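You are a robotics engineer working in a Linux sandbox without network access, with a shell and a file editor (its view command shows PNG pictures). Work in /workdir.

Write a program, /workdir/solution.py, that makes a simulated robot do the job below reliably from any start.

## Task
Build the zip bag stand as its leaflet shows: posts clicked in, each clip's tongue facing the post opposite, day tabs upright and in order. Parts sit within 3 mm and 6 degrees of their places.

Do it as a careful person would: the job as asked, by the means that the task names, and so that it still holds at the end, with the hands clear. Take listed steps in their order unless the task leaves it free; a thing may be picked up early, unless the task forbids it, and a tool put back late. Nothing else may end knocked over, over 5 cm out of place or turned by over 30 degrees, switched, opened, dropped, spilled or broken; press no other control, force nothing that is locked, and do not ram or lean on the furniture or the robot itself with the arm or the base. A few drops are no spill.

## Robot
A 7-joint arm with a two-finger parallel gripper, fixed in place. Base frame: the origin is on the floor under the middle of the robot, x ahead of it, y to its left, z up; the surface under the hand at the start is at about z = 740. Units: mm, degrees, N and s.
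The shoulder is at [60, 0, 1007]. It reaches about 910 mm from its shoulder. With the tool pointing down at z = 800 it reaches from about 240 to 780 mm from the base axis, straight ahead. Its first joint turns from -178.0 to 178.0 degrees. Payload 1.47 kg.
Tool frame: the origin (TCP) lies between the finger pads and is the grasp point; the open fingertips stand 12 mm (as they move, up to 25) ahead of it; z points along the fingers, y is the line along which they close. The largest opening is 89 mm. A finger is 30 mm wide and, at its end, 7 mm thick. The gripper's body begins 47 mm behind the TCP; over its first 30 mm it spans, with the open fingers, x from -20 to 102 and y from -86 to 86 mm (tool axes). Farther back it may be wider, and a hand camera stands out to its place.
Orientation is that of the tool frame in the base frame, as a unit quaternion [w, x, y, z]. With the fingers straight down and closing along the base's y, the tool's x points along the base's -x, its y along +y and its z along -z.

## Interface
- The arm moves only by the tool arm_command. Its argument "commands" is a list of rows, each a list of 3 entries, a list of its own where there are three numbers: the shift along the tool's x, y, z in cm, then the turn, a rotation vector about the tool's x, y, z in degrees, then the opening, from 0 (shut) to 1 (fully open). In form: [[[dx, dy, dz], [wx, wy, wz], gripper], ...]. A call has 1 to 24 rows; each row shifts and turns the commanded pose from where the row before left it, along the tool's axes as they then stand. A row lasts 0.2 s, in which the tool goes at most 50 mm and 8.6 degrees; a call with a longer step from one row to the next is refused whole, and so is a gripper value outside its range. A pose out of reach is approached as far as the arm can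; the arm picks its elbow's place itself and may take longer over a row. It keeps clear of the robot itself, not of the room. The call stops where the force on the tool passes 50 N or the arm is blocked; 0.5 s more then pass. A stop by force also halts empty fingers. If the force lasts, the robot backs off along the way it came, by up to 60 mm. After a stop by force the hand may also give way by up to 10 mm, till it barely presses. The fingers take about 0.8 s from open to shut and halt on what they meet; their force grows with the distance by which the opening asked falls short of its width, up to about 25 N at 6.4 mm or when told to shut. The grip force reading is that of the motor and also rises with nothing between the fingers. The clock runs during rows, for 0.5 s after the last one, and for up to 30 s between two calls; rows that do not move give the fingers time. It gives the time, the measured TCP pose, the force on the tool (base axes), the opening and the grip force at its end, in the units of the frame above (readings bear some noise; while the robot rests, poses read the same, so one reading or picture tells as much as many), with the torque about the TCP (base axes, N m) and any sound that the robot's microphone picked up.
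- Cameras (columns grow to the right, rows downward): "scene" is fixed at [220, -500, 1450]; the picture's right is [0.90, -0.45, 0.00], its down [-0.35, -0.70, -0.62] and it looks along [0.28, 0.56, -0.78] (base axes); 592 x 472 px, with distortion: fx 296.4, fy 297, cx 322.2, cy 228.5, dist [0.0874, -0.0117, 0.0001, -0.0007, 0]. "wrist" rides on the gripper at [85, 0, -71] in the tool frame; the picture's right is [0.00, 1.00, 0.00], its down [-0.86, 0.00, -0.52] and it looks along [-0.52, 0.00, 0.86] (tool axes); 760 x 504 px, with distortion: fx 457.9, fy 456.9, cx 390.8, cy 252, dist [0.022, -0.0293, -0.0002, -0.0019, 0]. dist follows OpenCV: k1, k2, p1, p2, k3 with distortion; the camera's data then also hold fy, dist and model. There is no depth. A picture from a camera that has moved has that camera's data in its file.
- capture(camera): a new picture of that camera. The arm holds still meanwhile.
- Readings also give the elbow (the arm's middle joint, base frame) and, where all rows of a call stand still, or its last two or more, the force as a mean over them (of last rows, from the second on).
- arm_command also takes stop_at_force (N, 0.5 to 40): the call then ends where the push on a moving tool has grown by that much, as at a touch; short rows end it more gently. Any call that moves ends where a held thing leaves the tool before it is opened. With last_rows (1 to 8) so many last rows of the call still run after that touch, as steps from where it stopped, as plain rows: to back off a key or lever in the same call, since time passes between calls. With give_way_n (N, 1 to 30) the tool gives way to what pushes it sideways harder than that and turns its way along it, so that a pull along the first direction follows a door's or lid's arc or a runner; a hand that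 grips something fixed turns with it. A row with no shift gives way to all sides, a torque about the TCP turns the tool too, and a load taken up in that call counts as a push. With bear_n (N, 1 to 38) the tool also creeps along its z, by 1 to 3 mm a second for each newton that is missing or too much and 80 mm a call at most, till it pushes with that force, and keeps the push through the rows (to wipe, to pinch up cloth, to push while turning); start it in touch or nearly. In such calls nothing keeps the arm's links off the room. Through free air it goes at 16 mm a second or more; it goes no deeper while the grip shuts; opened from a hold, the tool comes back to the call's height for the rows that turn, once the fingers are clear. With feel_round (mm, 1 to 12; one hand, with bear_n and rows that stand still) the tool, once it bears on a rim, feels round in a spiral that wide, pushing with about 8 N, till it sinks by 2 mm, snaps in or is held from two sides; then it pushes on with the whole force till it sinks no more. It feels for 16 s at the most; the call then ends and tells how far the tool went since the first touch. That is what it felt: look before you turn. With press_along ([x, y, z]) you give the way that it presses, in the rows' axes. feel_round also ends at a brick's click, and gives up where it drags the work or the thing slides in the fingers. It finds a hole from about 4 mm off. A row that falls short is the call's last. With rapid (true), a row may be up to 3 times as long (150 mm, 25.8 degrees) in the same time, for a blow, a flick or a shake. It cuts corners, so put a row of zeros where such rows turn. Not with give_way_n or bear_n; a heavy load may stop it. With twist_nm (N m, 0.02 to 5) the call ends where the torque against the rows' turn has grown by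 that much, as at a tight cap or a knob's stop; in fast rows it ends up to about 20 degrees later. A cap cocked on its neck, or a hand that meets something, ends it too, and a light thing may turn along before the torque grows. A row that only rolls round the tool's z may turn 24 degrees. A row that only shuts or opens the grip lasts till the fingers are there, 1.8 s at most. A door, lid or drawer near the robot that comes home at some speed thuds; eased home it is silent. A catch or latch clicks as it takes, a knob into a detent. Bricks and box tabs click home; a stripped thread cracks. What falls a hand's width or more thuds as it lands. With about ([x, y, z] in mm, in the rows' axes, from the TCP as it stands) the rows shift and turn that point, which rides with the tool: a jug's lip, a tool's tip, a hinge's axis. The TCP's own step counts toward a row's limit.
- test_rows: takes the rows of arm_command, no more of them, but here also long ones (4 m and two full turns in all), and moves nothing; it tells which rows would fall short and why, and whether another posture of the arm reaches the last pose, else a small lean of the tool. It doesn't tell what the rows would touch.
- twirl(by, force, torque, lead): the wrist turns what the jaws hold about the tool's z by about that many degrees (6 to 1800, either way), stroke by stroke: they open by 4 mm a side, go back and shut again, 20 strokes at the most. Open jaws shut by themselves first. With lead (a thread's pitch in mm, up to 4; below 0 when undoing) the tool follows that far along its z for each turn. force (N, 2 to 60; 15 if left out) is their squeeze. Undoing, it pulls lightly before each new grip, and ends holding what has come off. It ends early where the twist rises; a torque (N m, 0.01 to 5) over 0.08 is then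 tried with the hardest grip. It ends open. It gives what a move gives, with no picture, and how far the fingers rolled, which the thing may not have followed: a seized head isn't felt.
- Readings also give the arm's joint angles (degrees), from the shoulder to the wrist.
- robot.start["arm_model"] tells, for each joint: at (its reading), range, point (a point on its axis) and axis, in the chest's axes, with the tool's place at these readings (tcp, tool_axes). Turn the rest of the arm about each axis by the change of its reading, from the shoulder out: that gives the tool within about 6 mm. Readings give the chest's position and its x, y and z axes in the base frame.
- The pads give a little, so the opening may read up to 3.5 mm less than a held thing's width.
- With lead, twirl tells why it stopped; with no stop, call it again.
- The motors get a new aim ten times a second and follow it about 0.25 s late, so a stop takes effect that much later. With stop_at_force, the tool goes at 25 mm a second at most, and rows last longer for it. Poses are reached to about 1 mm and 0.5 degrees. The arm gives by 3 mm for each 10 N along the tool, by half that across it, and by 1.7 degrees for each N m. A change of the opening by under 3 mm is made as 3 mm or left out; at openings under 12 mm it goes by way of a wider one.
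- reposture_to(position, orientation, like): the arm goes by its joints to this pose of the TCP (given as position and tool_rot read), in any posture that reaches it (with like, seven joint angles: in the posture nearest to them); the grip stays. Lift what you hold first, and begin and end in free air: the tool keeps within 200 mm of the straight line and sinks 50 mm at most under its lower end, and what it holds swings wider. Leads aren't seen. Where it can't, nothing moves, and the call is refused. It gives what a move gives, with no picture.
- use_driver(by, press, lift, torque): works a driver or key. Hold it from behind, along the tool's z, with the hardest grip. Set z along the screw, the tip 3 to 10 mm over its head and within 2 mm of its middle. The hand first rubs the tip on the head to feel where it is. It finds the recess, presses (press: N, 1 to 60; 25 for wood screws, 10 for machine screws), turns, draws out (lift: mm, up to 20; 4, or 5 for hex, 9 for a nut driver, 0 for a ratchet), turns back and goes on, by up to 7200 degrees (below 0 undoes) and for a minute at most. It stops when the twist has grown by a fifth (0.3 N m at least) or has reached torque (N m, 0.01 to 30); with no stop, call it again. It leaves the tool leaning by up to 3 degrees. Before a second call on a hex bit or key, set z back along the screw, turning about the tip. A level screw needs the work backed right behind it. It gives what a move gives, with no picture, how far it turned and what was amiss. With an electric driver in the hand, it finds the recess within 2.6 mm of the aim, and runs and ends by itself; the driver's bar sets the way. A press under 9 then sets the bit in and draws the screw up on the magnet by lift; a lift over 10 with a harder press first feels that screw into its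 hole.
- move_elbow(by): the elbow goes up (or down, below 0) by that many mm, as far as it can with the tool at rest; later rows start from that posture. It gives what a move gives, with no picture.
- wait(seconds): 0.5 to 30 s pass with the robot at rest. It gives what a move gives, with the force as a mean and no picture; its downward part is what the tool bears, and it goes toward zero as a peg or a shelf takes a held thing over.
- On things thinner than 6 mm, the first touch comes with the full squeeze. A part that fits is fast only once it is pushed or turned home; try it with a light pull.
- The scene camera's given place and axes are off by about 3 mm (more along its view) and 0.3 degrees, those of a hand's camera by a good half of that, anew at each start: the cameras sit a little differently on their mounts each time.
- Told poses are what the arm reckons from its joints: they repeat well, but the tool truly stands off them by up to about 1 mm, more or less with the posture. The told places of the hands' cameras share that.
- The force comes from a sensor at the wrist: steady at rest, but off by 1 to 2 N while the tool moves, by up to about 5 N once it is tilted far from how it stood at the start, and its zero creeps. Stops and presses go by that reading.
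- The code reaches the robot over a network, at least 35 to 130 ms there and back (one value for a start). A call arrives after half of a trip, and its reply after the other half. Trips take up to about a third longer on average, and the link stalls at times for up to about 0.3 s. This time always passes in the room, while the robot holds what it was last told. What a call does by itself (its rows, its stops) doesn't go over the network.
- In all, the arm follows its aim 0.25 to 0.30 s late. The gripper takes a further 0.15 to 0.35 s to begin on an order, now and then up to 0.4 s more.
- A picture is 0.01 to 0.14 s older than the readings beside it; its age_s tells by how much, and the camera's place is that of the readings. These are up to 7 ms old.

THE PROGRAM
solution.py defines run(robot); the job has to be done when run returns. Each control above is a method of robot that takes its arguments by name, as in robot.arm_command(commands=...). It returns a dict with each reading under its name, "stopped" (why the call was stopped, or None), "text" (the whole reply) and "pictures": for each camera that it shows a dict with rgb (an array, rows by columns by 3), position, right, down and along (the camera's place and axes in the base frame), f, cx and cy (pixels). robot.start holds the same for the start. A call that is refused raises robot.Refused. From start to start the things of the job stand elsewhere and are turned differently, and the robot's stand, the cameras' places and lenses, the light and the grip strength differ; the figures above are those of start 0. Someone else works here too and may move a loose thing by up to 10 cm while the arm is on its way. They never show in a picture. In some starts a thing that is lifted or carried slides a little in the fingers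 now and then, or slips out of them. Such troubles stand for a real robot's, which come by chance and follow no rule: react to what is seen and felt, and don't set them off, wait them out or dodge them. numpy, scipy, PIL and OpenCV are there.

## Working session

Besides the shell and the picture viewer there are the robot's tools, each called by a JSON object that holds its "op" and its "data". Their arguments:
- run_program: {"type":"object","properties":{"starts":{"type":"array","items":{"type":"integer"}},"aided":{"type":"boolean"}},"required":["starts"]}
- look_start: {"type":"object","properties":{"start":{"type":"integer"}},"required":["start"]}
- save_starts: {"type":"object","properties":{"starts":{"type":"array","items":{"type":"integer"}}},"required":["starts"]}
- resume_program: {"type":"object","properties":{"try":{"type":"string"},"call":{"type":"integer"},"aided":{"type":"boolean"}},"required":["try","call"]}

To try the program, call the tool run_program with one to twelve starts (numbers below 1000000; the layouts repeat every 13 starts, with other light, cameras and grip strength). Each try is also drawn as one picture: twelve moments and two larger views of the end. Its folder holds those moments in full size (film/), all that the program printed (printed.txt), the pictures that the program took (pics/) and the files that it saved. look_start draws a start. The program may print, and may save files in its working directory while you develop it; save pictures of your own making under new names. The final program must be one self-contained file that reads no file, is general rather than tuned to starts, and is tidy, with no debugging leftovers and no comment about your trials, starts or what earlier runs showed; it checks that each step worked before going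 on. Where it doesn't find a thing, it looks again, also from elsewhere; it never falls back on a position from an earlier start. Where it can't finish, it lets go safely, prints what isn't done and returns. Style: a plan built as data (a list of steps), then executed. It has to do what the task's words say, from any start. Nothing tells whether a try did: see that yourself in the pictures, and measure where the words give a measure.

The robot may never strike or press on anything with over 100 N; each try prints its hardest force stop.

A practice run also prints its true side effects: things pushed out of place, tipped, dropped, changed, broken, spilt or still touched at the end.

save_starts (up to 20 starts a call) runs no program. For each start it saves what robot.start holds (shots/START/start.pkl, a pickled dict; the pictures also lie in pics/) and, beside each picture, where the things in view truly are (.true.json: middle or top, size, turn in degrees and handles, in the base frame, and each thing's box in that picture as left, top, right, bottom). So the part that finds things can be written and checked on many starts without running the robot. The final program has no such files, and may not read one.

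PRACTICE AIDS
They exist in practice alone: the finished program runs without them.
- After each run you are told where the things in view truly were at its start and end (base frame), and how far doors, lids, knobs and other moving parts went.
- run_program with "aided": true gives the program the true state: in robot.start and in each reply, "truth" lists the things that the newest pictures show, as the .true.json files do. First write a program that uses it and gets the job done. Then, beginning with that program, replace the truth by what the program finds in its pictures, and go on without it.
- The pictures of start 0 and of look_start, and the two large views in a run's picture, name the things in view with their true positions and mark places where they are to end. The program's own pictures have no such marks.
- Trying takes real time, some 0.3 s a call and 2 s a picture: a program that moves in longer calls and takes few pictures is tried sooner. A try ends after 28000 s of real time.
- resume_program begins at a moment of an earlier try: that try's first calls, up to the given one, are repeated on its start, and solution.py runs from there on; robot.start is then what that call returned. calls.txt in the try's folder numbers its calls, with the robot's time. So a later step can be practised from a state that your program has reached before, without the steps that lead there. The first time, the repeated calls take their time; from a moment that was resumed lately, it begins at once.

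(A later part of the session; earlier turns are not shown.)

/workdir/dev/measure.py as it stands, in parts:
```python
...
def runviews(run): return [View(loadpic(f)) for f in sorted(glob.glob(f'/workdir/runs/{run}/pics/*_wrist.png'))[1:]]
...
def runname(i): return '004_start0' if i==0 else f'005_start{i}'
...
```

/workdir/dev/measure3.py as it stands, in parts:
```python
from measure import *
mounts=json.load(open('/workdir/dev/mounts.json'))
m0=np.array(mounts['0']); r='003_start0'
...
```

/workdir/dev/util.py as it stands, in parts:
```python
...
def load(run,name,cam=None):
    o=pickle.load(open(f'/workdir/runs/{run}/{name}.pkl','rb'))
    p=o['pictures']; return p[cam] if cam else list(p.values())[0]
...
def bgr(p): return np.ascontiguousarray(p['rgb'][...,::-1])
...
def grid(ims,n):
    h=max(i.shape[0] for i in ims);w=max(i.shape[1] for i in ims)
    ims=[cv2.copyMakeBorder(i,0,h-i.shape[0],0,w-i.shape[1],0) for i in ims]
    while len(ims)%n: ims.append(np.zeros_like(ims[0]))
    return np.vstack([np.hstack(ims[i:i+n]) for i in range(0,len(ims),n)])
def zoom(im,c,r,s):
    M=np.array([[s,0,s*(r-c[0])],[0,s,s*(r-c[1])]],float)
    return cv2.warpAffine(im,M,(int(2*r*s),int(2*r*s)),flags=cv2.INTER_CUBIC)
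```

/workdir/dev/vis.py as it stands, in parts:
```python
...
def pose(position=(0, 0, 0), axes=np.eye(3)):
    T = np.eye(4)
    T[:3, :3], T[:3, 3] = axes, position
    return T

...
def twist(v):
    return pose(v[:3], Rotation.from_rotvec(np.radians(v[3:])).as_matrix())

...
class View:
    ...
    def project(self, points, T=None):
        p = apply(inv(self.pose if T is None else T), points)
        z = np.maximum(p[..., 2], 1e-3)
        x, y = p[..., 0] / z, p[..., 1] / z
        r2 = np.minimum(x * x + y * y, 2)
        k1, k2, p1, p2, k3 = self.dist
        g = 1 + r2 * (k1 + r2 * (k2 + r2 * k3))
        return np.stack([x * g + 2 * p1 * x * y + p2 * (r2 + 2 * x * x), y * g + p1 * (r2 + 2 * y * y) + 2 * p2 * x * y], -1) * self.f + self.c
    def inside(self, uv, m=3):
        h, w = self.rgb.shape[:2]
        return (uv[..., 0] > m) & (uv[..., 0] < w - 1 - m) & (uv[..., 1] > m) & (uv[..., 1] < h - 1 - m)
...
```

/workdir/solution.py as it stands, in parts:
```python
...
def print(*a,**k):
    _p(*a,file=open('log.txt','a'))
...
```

```bash
cd /workdir && cat dev/util.py dev/measure.py && cat dev/e3.py dev/e4.py dev/e5.py; cat dev/mounts.json | head -50
```

```text
import pickle,numpy as np,cv2,json
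def load(run,name,cam=None):
    o=pickle.load(open(f'/workdir/runs/{run}/{name}.pkl','rb'))
    p=o['pictures']; return p[cam] if cam else list(p.values())[0]
def truth(run,name):
    return pickle.load(open(f'/workdir/runs/{run}/{name}.pkl','rb'))['truth']
def bgr(p): return np.ascontiguousarray(p['rgb'][...,::-1])
def KD(p): return np.array([[p['f'],0,p['cx']],[0,p.get('fy',p['f']),p['cy']],[0,0,1.]]),np.array(p.get('dist',np.zeros(5)),float)
def proj(p,X):
    K,D=KD(p); R=np.array([p['right'],p['down'],p['along']])
    Xc=(np.array(X,float).reshape(-1,3)-p['position'])@R.T
    return cv2.projectPoints(Xc,np.zeros(3),np.zeros(3),K,D)[0].reshape(-1,2)
def ray(p,uv):
    K,D=KD(p); R=np.array([p['right'],p['down'],p['along']])
    n=cv2.undistortPoints(np.array(uv,float).reshape(-1,1,2),K,D).reshape(-1,2)
    d=np.c_[n,np.ones(len(n))]@R; return d/np.linalg.norm(d,axis=1,keepdims=True)
def onz(p,uv,z):
    d=ray(p,uv); return p['position']+d*((z-p['position'][2])/d[:,2])[:,None]
def tri(obs):
    A=np.zeros((3,3));b=np.zeros(3)
    for p,uv in obs:
        d=ray(p,uv)[0];M=np.eye(3)-np.outer(d,d);A+=M;b+=M@p['position']
    X=np.linalg.solve(A,b); return X,[np.round(proj(p,X)[0]-uv,1) for p,uv in obs]
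def grid(ims,n):
    h=max(i.shape[0] for i in ims);w=max(i.shape[1] for i in ims)
    ims=[cv2.copyMakeBorder(i,0,h-i.shape[0],0,w-i.shape[1],0) for i in ims]
    while len(ims)%n: ims.append(np.zeros_like(ims[0]))
    return np.vstack([np.hstack(ims[i:i+n]) for i in range(0,len(ims),n)])
def zoom(im,c,r,s):
    M=np.array([[s,0,s*(r-c[0])],[0,s,s*(r-c[1])]],float)
    return cv2.warpAffine(im,M,(int(2*r*s),int(2*r*s)),flags=cv2.INTER_CUBIC)
import sys,glob,json; sys.path.insert(0,'/workdir/dev')
from vis import *
from util import load,grid,zoom
from scipy.optimize import least_squares
def loadpic(f):
    p=json.load(open(f[:-4]+'.json')); p['rgb']=cv2.imread(f)[...,::-1].copy(); return p
def runviews(run): return [View(loadpic(f)) for f in sorted(glob.glob(f'/workdir/runs/{run}/pics/*_wrist.png'))[1:]]
FING=np.array([box(32,(43,60),(-60,13)),box(32,(-60,-43),(-60,13))])
CAMT=pose([85,0,-71],np.array([[0,1,0],[-0.8566,0,-0.5161],[-0.5161,0,0.8566]]).T)
def fit(views,model,x0,names,T0,calib=True,mount=np.zeros(6),reaches=(8,5,3,2,2),spacing=3,prior=None,extra=None,verbose=True):
    x0=np.array(x0,float); b0=model(x0); counts=b0[:,1]-b0[:,0]
    z=np.r_[np.zeros(6),mount,x0]
    def edges(x):
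        P,D,N=box_edges(model(x),spacing,counts)
        if extra:
            p,d,n=extra(x); P=np.r_[P,p];D=np.r_[D,d];N=np.r_[N,n]
        return P,D,N
    P0=edges(x0)[0]; dP=np.array([edges(x0+e)[0]-P0 for e in np.eye(len(x0))]) if len(x0) else np.zeros((0,)+P0.shape)
    for reach in reaches:
        T=T0@twist(z[:6]); P,D,N=edges(z[12:]); B=model(z[12:]); M=[]
        for v in views:
            v.pose=v.told@twist(z[6:12])
            eye=apply(inv(T),v.pose[None,:3,3])[0]
            facing=np.einsum('nij,nj->ni',N,eye-P)>0
            ok=facing.any(1)&~hidden(eye,P+0.02*N.sum(1),B)
            W=apply(T,P); tool=v.pose@inv(CAMT)
            ok&=~hidden(CAMT[:3,3],apply(inv(tool),W),FING)
            uv=v.project(W); ok&=v.inside(uv,reach+2)
            idx=np.nonzero(ok)[0]
            if len(idx)<5: continue
            t=v.project(apply(T,P[idx]+0.1*D[idx]))-uv[idx]; t/=np.linalg.norm(t,axis=1,keepdims=True); n=t[:,::-1]*[1,-1]
            off,g=v.match(uv[idx],n,reach); k=g>6
            M.append((v,idx[k],n[k],(uv[idx]+off[:,None]*n)[k],np.minimum(g[k]/25,1)))
        def res(z):
            W=apply(T0@twist(z[:6]),P0+np.tensordot(z[12:]-x0,dP,1))
            r=[((v.project(W[i],v.told@twist(z[6:12]))-q)*n).sum(1)*w for v,i,n,q,w in M]
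            return np.concatenate(r+[(z[6:12]-mount)*(0.1 if calib else 100),(z[12:]-x0)*0.05,z[:6]*(0.01 if prior is None else np.array(prior))])
        s=least_squares(res,z,loss='cauchy',f_scale=max(0.3,reach/5),max_nfev=15); z=s.x
    T=T0@twist(z[:6])
    if verbose: print('pos',T[:3,3].round(2),'rot',z[3:6].round(2),'mount',z[6:12].round(2),'mad %.2f'%np.median(np.abs(s.fun)),' '.join(f'{n}={v:.2f}' for n,v in zip(names,z[12:])))
    return T,z[6:12],z[12:],M
def base_model(x):
    L,W,H,sx,sy,sh,pitch,y1,y2,tx,ty,th,y3=x
    b=[box(L,W,(0,H))]
    for i in (-1,0,1):
        for y in (y1,y2): b.append(box((i*pitch-sx/2,i*pitch+sx/2),(y-sy/2,y+sy/2),(H,sh)))
        b.append(box((i*pitch-tx/2,i*pitch+tx/2),(y3-ty/2,y3+ty/2),(H,th)))
    return np.array(b)
BN='L W H sx sy sh pitch y1 y2 tx ty th y3'.split()
BY={0:-150,1:-50,2:-250,3:-250,4:-150,5:-250,6:-150,7:-50,8:-150,9:-150,10:-150,11:-100,12:-100}
def runname(i): return '004_start0' if i==0 else f'005_start{i}'
if __name__=='__main__':
    for i in (0,1,2,4,7):
        V=runviews(runname(i))[24:]
        T,m,x,M=fit(V,base_model,[340,160,16,33,23,38,115,57,-35,56,14,28,-66],BN,pose([593,BY[i],740],turn([0,0,1],-90)),reaches=(10,6,4,2,2))
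        if i==0:
            ims=[]
            for v,idx,n,q,w in M[:4]:
                im=v.rgb[...,::-1].copy()
                for u in q: im[int(round(u[1])),int(round(u[0]))]=(0,0,255)
                ims.append(im)
            cv2.imwrite('/workdir/tmp/a.png',grid(ims,2))
import json
def run(robot):
    a=Arm(robot); T={}
    def snap():
        o=robot.capture(camera='wrist')
        for t in o['truth']: T[(t['name'],tuple(t['centre']))]=t
    R=down(180,-31.07)
    ys=[-280,-160,-40,80,200,320]
    first=True
    a.go([a.p[0],a.p[1],1080])
    for i,x in enumerate([450,560,670,780]):
        for y in (ys if i%2==0 else ys[::-1]):
            c=np.array([x,y,1170.])
            if first: jump(a,c-R@CAM,R); first=False
            else: a.camat(c,R)
            snap()
    b=[t for t in T.values() if 'base' in t['name']]
    by=b[0]['centre'][1] if b else -150
    for yaw,tilt,d in [(180,0,300),(180,-30,300),(90,10,320),(90,35,300),(30,25,300),(-30,25,300),(-90,10,320),(-90,35,300)]:
        p,R=view([590,by,765],d,yaw,tilt)
        if jump(a,p,R): snap()
    json.dump(list(T.values()),open('truth.json','w'))
    print(len(T))
def H(p,R):
    T=np.eye(4);T[:3,:3]=R;T[:3,3]=p;return T
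def run(robot):
    a=Arm(robot)
    def to(T,dz=0,**k): return a.go(T[:3,3]+[0,0,dz],T[:3,:3],**k)
    def jp(T,dz): return jump(a,T[:3,3]+[0,0,dz],T[:3,:3])
    def tr(o,n): print('  truth',[(t['centre'],t['yaw'],t['tilt']) for t in o['truth'] if n in t['name']])
    def snd(o): print('  ',[l for l in o['text'].split('\n') if not any(l.startswith(k) for k in ('time','position','tool_rot','wrist_f','width','joint','elbow','chest'))])
    phi=np.radians(45); d=np.array([np.sin(phi),0,np.cos(phi)])
    zp=-d; xp=np.array([0,1.,0]); yp=np.cross(zp,xp)
    G=H(np.array([-9,0,17])+d*(76-65),np.array([xp,yp,zp]).T)
    P=H([437.5,-157.1,749],rot([0,0,1],30)@rot([1,0,0],92.3))
    T=P@np.linalg.inv(G)
    if T[2,2]>0: G=G@H([0,0,0],rot([0,0,1],180)); T=P@np.linalg.inv(G)
    a.grip(0.45)
    jp(T,150); to(T,40); a.snap('pre'); snd(to(T,0,stop_at_force=5)); a.grip(0); a.snap('held0'); snd(to(T,200)); a.snap('held1')
    S=H([652.4,-149.6,758+65],rot([0,0,1],-90))
    T=S@np.linalg.inv(G)
    if T[0,2]<0: T=S@H([0,0,0],rot([0,0,1],180))@np.linalg.inv(G)
    jp(T,150); to(T,35); o=a.snap('above'); tr(o,'post'); a.snap('aboves','scene')
    for dz in (18,14,10,8,6,4,2,0,-2,-4):
        o=a.go([T[0,3],T[1,3],T[2,3]+dz],T[:3,:3],stop_at_force=30); snd(o)
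    o=a.snap('in'); tr(o,'post')
    a.grip(0.45); a.go(a.p-a.R[:,2]*60); a.go(a.p+[0,0,100]); o=a.snap('done'); tr(o,'post')
    # clip on this post
    C=H([420.2,-297.7,740],rot([0,0,1],96))
    G=H([0,0,25-2],np.array([[0,1,0],[1,0,0],[0,0,-1.]]).T)
    T=C@np.linalg.inv(G)
    G=H([0,0,31],G[:3,:3]); T=C@np.linalg.inv(G)
    a.grip(0.5); jp(T,230); to(T,40); a.snap('cpre'); to(T,0,stop_at_force=5); a.grip(0); to(T,230); a.snap('cheld')
    S=H([652.4-3.95,-149.6,758+130-23],rot([0,0,1],-90)); T=S@np.linalg.inv(G)
    jp(T,130); to(T,35); a.snap('cabove')
    for dz in (22,18,14,10,6,3,0,-2,-4):
        o=a.go([T[0,3],T[1,3],T[2,3]+dz],T[:3,:3],stop_at_force=25); snd(o)
    a.grip(0.5); a.go(a.p+[0,0,80]); o=a.snap('cdone'); tr(o,'clip')
    # tab
    B=H([696.5,95.1,769],rot([0,0,1],-90))
    G=H([0,0,28],rot([0,1,0],0)@np.array([[0,-1,0],[-1,0,0],[0,0,-1.]]).T); T=B@np.linalg.inv(G)
    a.grip(0.7); jp(T,230); to(T,40); a.snap('tpre'); to(T,0,stop_at_force=5); a.grip(0); snd(to(T,30,step=10)); to(T,230); a.snap('theld')
    S=H([592.4-68,-149.6-115,758+23],rot([0,0,1],-90)); T=S@np.linalg.inv(G)
    jp(T,230); to(T,25); a.snap('tabove')
    for dz in (10,6,3,0,-2,-4):
        o=a.go([T[0,3],T[1,3],T[2,3]+dz],T[:3,:3],stop_at_force=20); snd(o)
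    a.grip(0.7); a.go(a.p+[0,0,80]); o=a.snap('tdone'); tr(o,'tab')
    # does the base slide?
    a.grip(0); a.go([a.p[0],a.p[1],960]); R=down(90); jump(a,[600,-345,960],R); a.go([600,-345,770]); 
    for k in range(3): snd(a.go(a.p+[0,12,0],stop_at_force=12))
    a.go(a.p+[0,-20,0]); a.go([400,-345,800]); snd(a.go([400,-345,755],stop_at_force=3))
    a.go([400,-345,960]); jump(a,*view([590,-150,765],300,90,30)); o=a.snap('end'); tr(o,'base')
def H(p,R):
    T=np.eye(4);T[:3,:3]=R;T[:3,3]=p;return T
def run(robot):
    a=Arm(robot)
    def to(T,dz=0,**k): return a.go(T[:3,3]+[0,0,dz],T[:3,:3],**k)
    def jp(T,dz): return jump(a,T[:3,3]+[0,0,dz],T[:3,:3])
    def tr(o,n): print('  truth',[(t['centre'],t['yaw'],t['tilt']) for t in o['truth'] if n in t['name']])
    def snd(o):
        x=[l for l in o['text'].split('\n') if not any(l.startswith(k) for k in ('time','position','tool_rot','wrist_f','width','joint','elbow','chest','moment','gripper_f'))]
        if x: print('  ',x,[k for k in o if 'sound' in k or 'hear' in k])
    phi=np.radians(45); d=np.array([np.sin(phi),0,np.cos(phi)])
    zp=-d; xp=np.array([0,1.,0]); yp=np.cross(zp,xp)
    def post(P,y,name,press):
        G=H(np.array([-9,0,17])+d*(76-65),np.array([xp,yp,zp]).T)
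        T=P@np.linalg.inv(G)
        if T[2,2]>0: G=G@H([0,0,0],rot([0,0,1],180)); T=P@np.linalg.inv(G)
        a.grip(0.45)
        jp(T,230); to(T,20); snd(to(T,0,stop_at_force=5)); a.grip(0); snd(to(T,230))
        S=H([652.4,y,758+65],rot([0,0,1],-90))
        T=S@np.linalg.inv(G)
        if T[0,2]<0: T=S@H([0,0,0],rot([0,0,1],180))@np.linalg.inv(G)
        jp(T,150); to(T,28); a.snap(name+'above')
        snd(to(T,0,stop_at_force=10))
        if not press:
            for dz in (-4,-7,-10,-13,-16,-19): snd(to(T,dz))
            o=a.snap(name+'in'); tr(o,'post'); to(T,0)
        a.grip(0.45); a.go(a.p-a.R[:,2]*70); a.go(a.p+[0,0,100]); 
        if press:
            a.grip(0); T=H([652.4,y,888+25],down(90)); jp(T,60); to(T,10); snd(to(T,-25,stop_at_force=press)); snd(to(T,60))
        o=a.snap(name+'done'); tr(o,'post')
    post(H([437.5,-157.1,749],rot([0,0,1],30)@rot([1,0,0],92.3)),-149.6,'a',0)
    post(H([386.5,174.5,749],rot([0,0,1],180)@rot([1,0,0],92.3)),-34.6,'b',35)
    # standing post
    P=H([544.6,62.3,813],rot([0,0,1],87)); G=H([0,0,65+5],np.array([[0,1,0],[1,0,0],[0,0,-1.]]).T); T=P@np.linalg.inv(G)
    a.grip(0.5); jp(T,150); to(T,30); a.snap('spre'); to(T,0); a.grip(0); to(T,170); a.snap('sheld')
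    T=H([652.4,-264.6,823],rot([0,0,1],90))@np.linalg.inv(G); jp(T,170); to(T,28); a.snap('sabove'); snd(to(T,-30,stop_at_force=35)); to(T,0); a.grip(.5); to(T,100); tr(a.snap('sdone'),'post')
    # rail
    P=H([717.4,-131.8,747],rot([0,0,1],-91.2)); G=H([57.5,0,20],np.array([[-1,0,0],[0,1,0],[0,0,-1.]]).T); T=P@np.linalg.inv(G)
    a.grip(0.35); jp(T,200); to(T,30); a.snap('rpre'); to(T,0,stop_at_force=5); a.grip(0); to(T,200); a.snap('rheld')
    T=H([652.4,-149.6,758+56+7],rot([0,0,1],-90))@np.linalg.inv(G); to(T,150); to(T,82); a.snap('rabove')
    for dz in (70,60,40,20,5,-3,-8): snd(to(T,dz,stop_at_force=15))
    tr(a.snap('rin'),'rail'); to(T,0); a.grip(0.35); to(T,150); tr(a.snap('rdone'),'rail')
    # skewed grasp of the post at 471,62
    P=H([470.6,62.3,749],rot([0,0,1],-150+40)@rot([1,0,0],92.3))
    phi=np.radians(60); d=np.array([np.sin(phi),0,np.cos(phi)]); zp=-d; yp=np.cross(zp,xp)
    G=H(np.array([-7,0,19])+d*(90-65),np.array([xp,yp,zp]).T); T=P@np.linalg.inv(G)
    if T[2,2]>0: G=G@H([0,0,0],rot([0,0,1],180)); T=P@np.linalg.inv(G)
    T[:3,3]+=25*(rot([0,0,1],-150)@[0,-1,0]-rot([0,0,1],-110)@[0,-1,0])
    a.grip(0.8); jp(T,200); to(T,30); to(T,0,stop_at_force=5); a.grip(0); to(T,60); tr(a.snap('skew'),'post')
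    a.grip(1); snd(a.last); tr(a.snap('drop'),'post')
{"0": [0.6186276009327963, 1.6098135448628177, -0.4763434884987825, 0.08724735337627947, -0.04269047799450877, -0.014398768908674196], "1": [-0.5046309536713597, 1.1536713054314103, -3.0645751363508262, -0.5161735508311732, 0.07242758540153214, -0.15998609923233773], "2": [2.374121414774602, 0.357026554417186, -0.8988480343448337, -0.05526195861046959, 0.011697862078856055, 0.24320178972701784], "3": [0.9073834397607072, -1.0629708299117209, 0.9535484499575068, -0.27627333244654534, -0.0972527041389841, -0.03083777868555839], "4": [-0.47651827981241474, -0.34154327628431613, -3.0867714133771185, -0.039723632824010674, 0.011424407493469948, -0.031967371179449824], "5": [0.3440807525644701, -1.3406543610586479, 3.4481654670272706, -0.08692938343621152, -0.09429433057992685, 0.21064718679823985], "6": [-0.9957998936184055, -0.2769579928915157, -0.053326054800257844, -0.0877684963271339, -0.044075640315835656, -0.10327337636016376], "7": [0.8739693173322598, -0.32231845842296075, 3.4465548889433784, 0.1785091114588347, -0.3798309793888786, 0.16496031706666098], "8": [2.737145983591415, 0.6816323788480282, -0.8070341364061768, -0.06572697994334059, -0.2598658457589813, 0.2328712857188915], "9": [0.4470780553785417, 2.091053889654313, -3.6029172049259555, 0.1302180785057075, 0.13668555066880156, 0.013962748817756492], "10": [-0.6494717375697296, 0.16422706621833777, -1.4605657369565646, 0.061379611859541466, 0.22188081812097377, -0.4034483533848303], "11": [-1.0539542899180916, 2.4734474707825145, 1.6640510993378583, -0.0725298770269414, -0.2299796975828932, -0.17956458120823698], "12": [-0.6226587868455821, 1.8664661865281578, -2.2183356605687505, -0.08818746905470766, 0.06477791381553011, 0.0382493598791209]}
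```

View /workdir/start0/pics/000_scene.png

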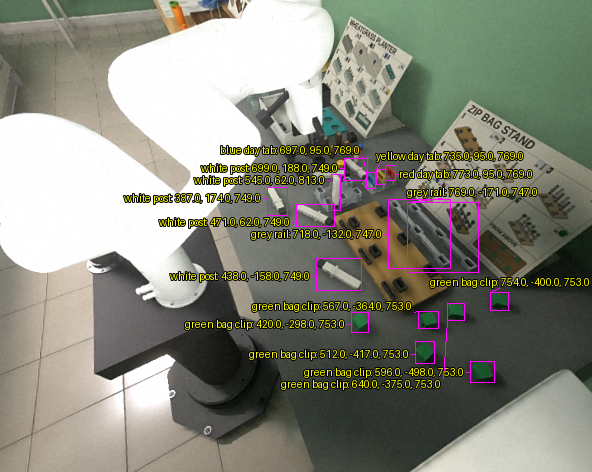

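View /workdir/start0/pics/000_wrist.png

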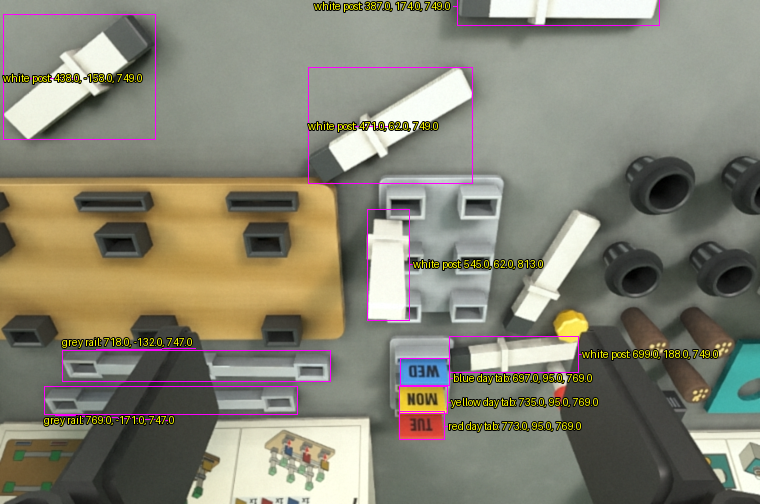

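```bash
cd /workdir && cat > dev/ortho.py <<'EOF'
import sys; sys.path.insert(0,'/workdir/dev')
from measure import *
mounts=json.load(open('/workdir/dev/mounts.json'))
def ortho(i,z=748,res=1.0):
    V=runviews(runname(i))[:24]
    xs=np.arange(960,250,-res); ys=np.arange(480,-640,-res)
    X,Y=np.meshgrid(xs,ys,indexing='ij'); P=np.stack([X,Y,np.full_like(X,z)],-1).reshape(-1,3)
    best=np.full(len(P),1e9); out=np.zeros((len(P),3),np.uint8)
    for v in V:
        v.pose=v.told@twist(np.array(mounts[str(i)]))
        uv=v.project(P); ok=v.inside(uv)&((uv[:,1]<310)|(np.abs(uv[:,0]-385)<120))
        d=np.linalg.norm(P[:,:2]-v.pose[:2,3],axis=1); k=ok&(d<best)
        im=cv2.remap(v.rgb,uv.reshape(X.shape+(2,)).astype(np.float32),None,cv2.INTER_LINEAR).reshape(-1,3)
        out[k]=im[k]; best[k]=d[k]
    return out.reshape(X.shape+(3,))[...,::-1].copy()
if __name__=='__main__':
    for i in range(13):
        im=ortho(i); cv2.putText(im,str(i),(10,40),0,1.2,(0,0,255),2); cv2.imwrite(f'/workdir/tmp/o{i}.png',im)
    for k in range(0,13,4):
        cv2.imwrite(f'/workdir/tmp/og{k//4}.png',cv2.resize(grid([cv2.imread(f'/workdir/tmp/o{i}.png') for i in range(k,min(13,k+4))],2),None,fx=.85,fy=.85,interpolation=cv2.INTER_AREA))
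EOF
time python3 dev/ortho.py
```

```text
real	0m24.171s
user	0m40.548s
sys	0m1.067s
```

View /workdir/tmp/og0.png

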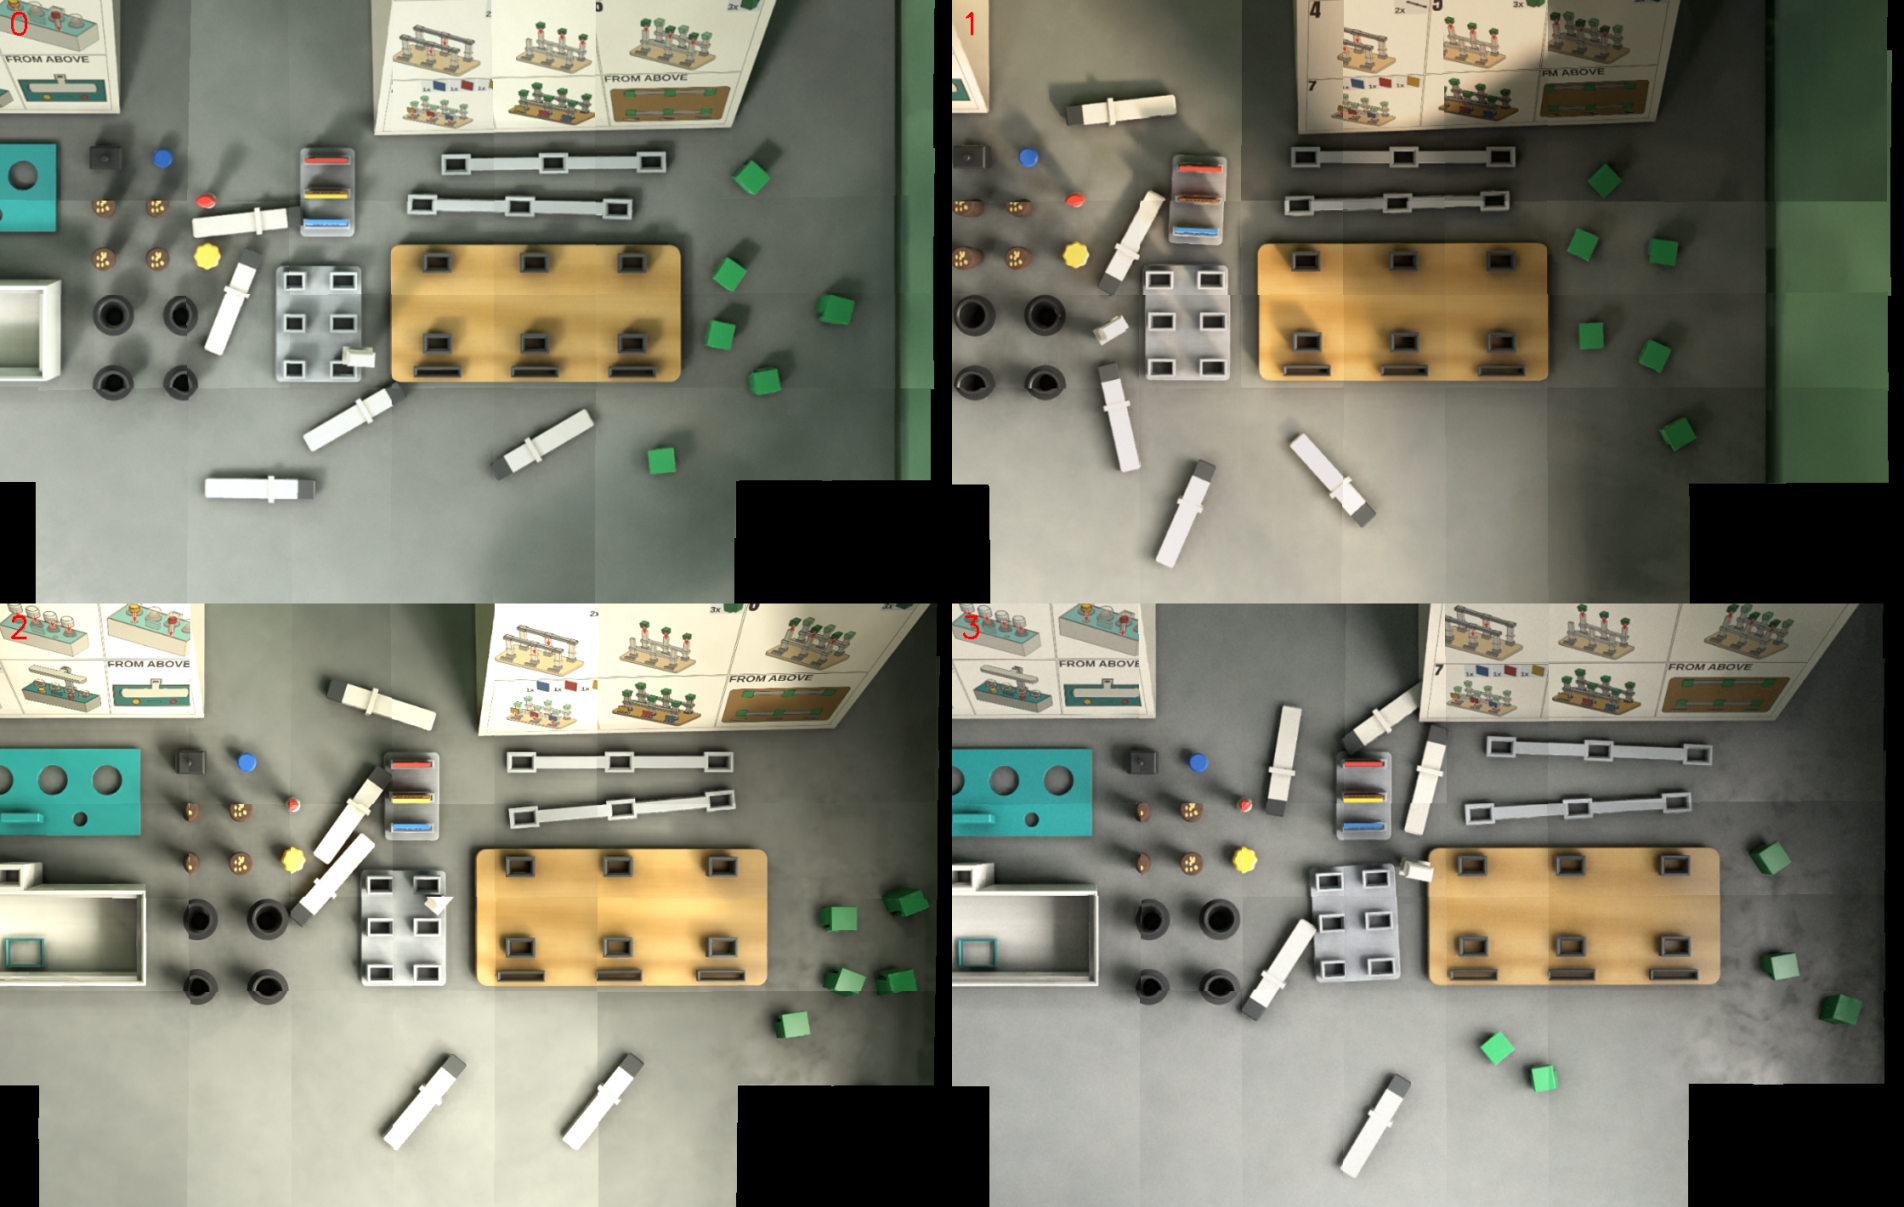

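View /workdir/tmp/og1.png

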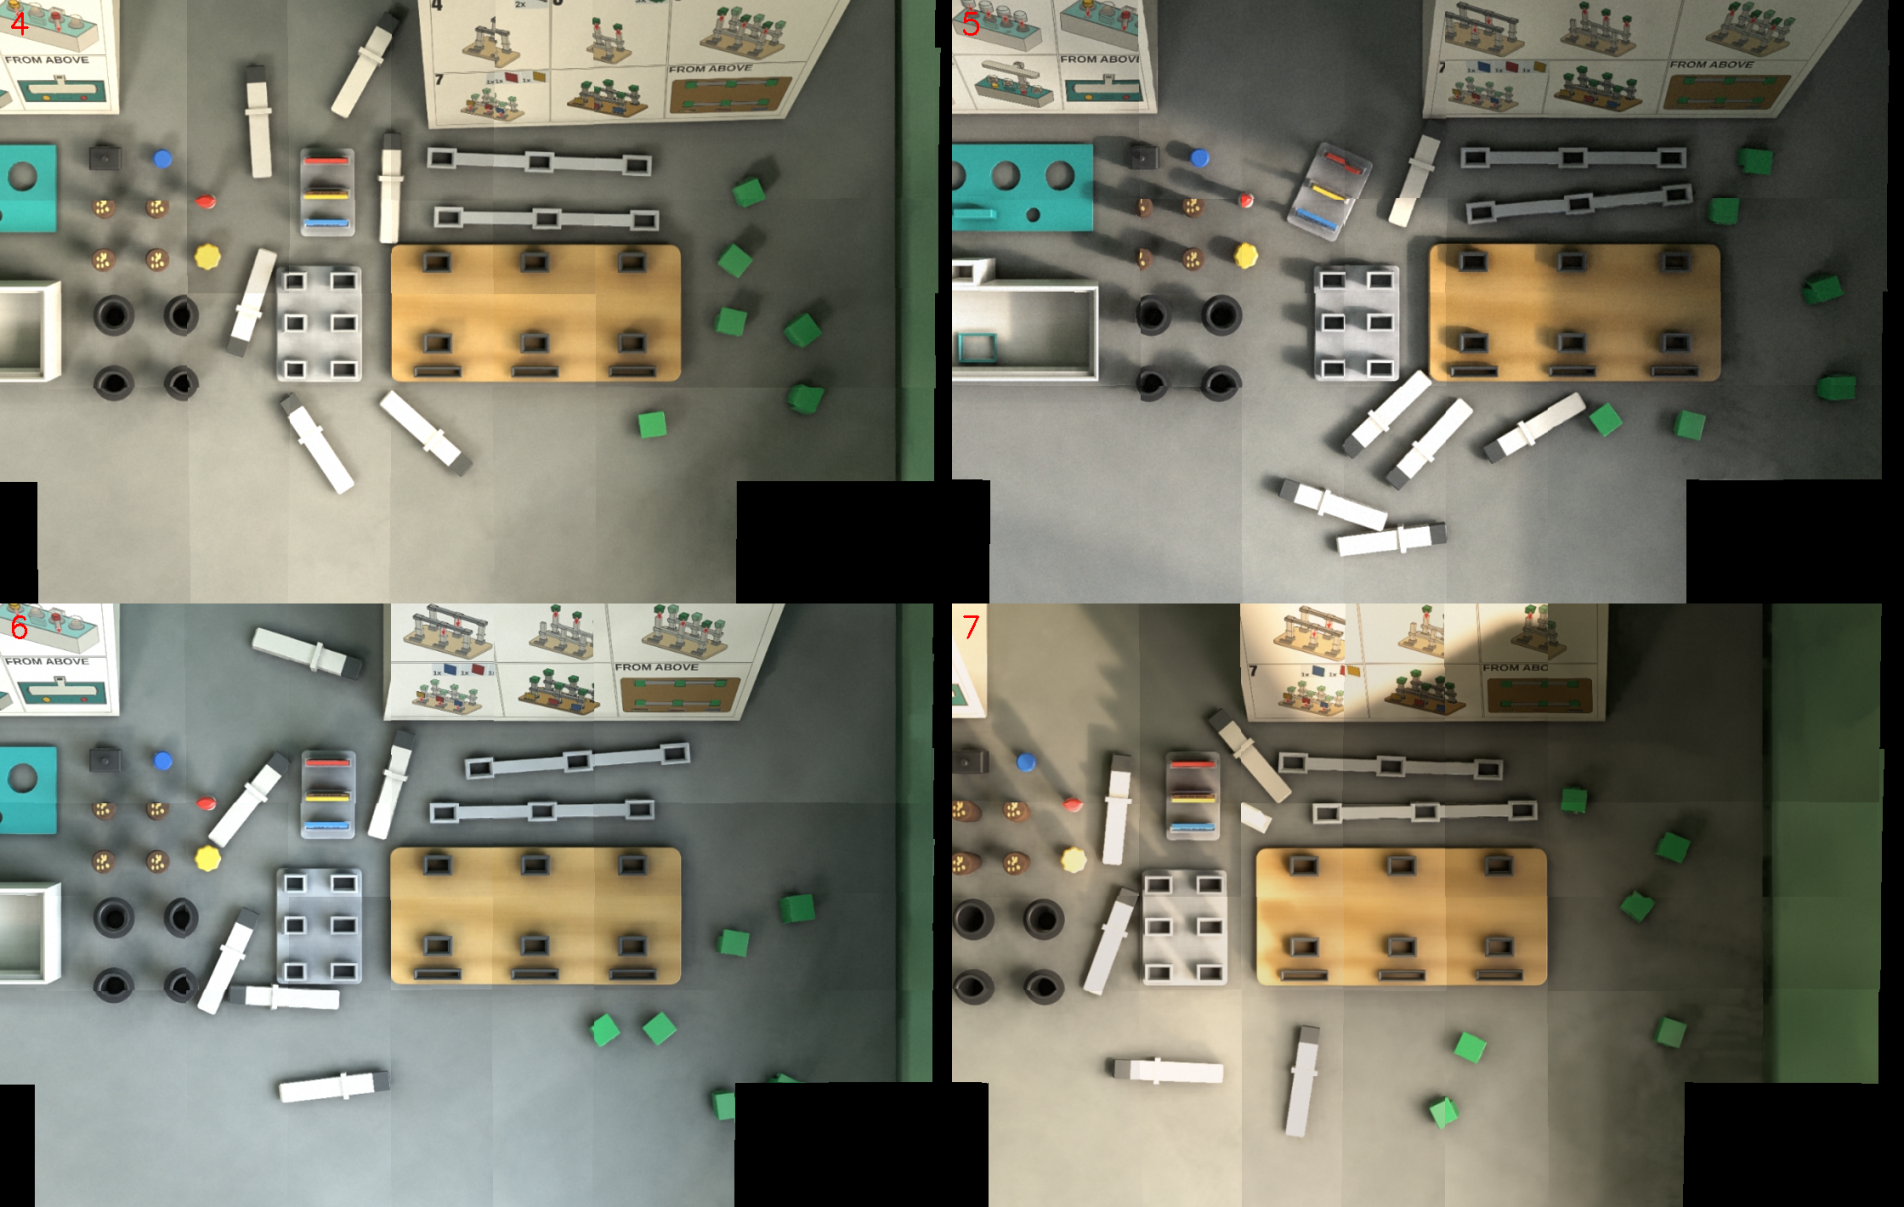

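View /workdir/tmp/og2.png

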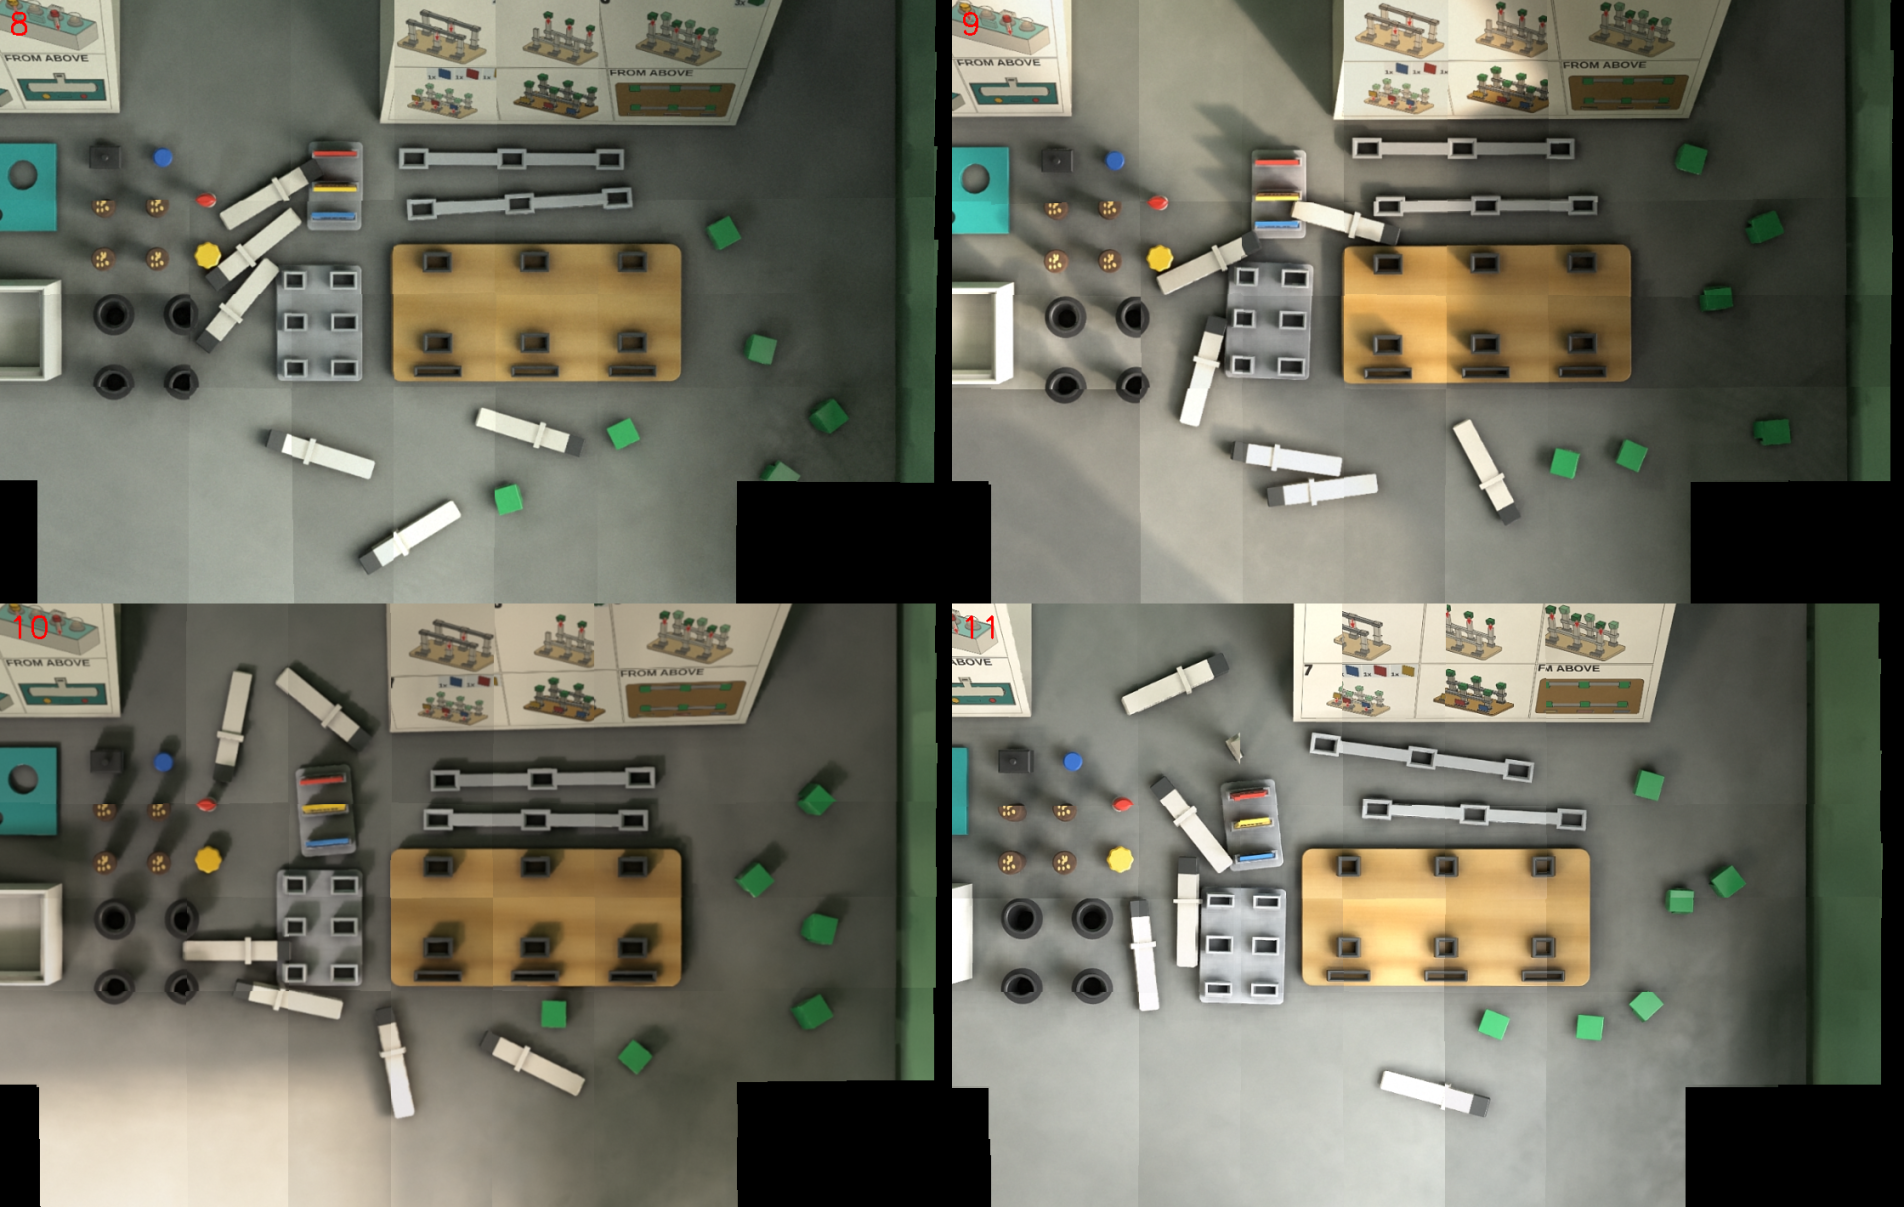

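```bash
cd /workdir && python3 - <<'EOF'
import sys; sys.path.insert(0,'dev')
from util import *
ims=[bgr(load('006_start0',n)) for n in 'pre held1 above cpre cheld cabove'.split()]
cv2.imwrite('tmp/a.png',grid(ims,3))
ims=[bgr(load('006_start0',n)) for n in 'tpre tabove'.split()]+[bgr(load('007_start0',n)) for n in 'sabove rpre rabove skew'.split()]
cv2.imwrite('tmp/b.png',grid(ims,3))
ims=[zoom(bgr(load('003_start0',f'clip{i}')),(390,252),90,3) for i in range(6)]
cv2.imwrite('tmp/c.png',grid(ims,3))
s=pickle.load(open('shots/0/start.pkl','rb'))
print(s.keys()); print(json.dumps(s['arm_model'])); print(s['text'])
EOF
```

```text
dict_keys(['stopped', 'text', 'time_s', 'position', 'tool_rot', 'wrist_force', 'moment', 'width', 'gripper_force', 'joint angles', 'elbow', 'chest position', 'chest axes', 'pictures', 'arm_model'])
{"at": [91.88, -43.68, -62.14, 120.47, -37.89, 84.97, -137.88], "range": [[-175.0, 175.0], [-116.0, 118.0], [-175.0, 175.0], [-3.0, 181.0], [-175.0, 175.0], [-95.0, 178.0], [-175.0, 175.0]], "point": [[60.0, 0.0, 0.0], [60.0, 0.0, 0.0], [66.6, -202.2, 211.9], [112.4, -183.0, 228.8], [401.9, 13.5, 259.5], [401.9, 13.5, 259.5], [458.4, 64.1, 162.4]], "axis": [[0.0, 0.0, 1.0], [-0.9995, -0.0328, 0.0], [0.0226, -0.6903, 0.7232], [-0.4881, 0.6237, 0.6106], [0.7405, 0.6662, -0.0886], [-0.6689, 0.7434, -0.0015], [0.0003, -0.0017, -1.0]], "slides": [false, false, false, false, false, false, false], "tcp": [458.4, 63.9, 12.6], "tool_axes": [[-1.0, 0.0025, -0.0003], [0.0025, 1.0, -0.0017], [0.0003, -0.0017, -1.0]]}
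time_s: 0.0
position: [458.3, 64.0, 1019.7]
tool_rot: [0.0, 0.001, 1.0, -0.001]
wrist_force: [0.0, 0.0, 0.0]
moment: [0.0, 0.0, 0.0]
width: 88.8
gripper_force: 0.1
joint angles: [91.9, -43.7, -62.1, 120.5, -37.9, 85.0, -137.9]
elbow: [112.9, -182.9, 1236.0]
chest position: [-0.1, -0.0, 1007.0]
chest axes: [[1.0, 0.0004, 0.0], [-0.0004, 1.0, 0.0], [0.0, 0.0, 1.0]]
```

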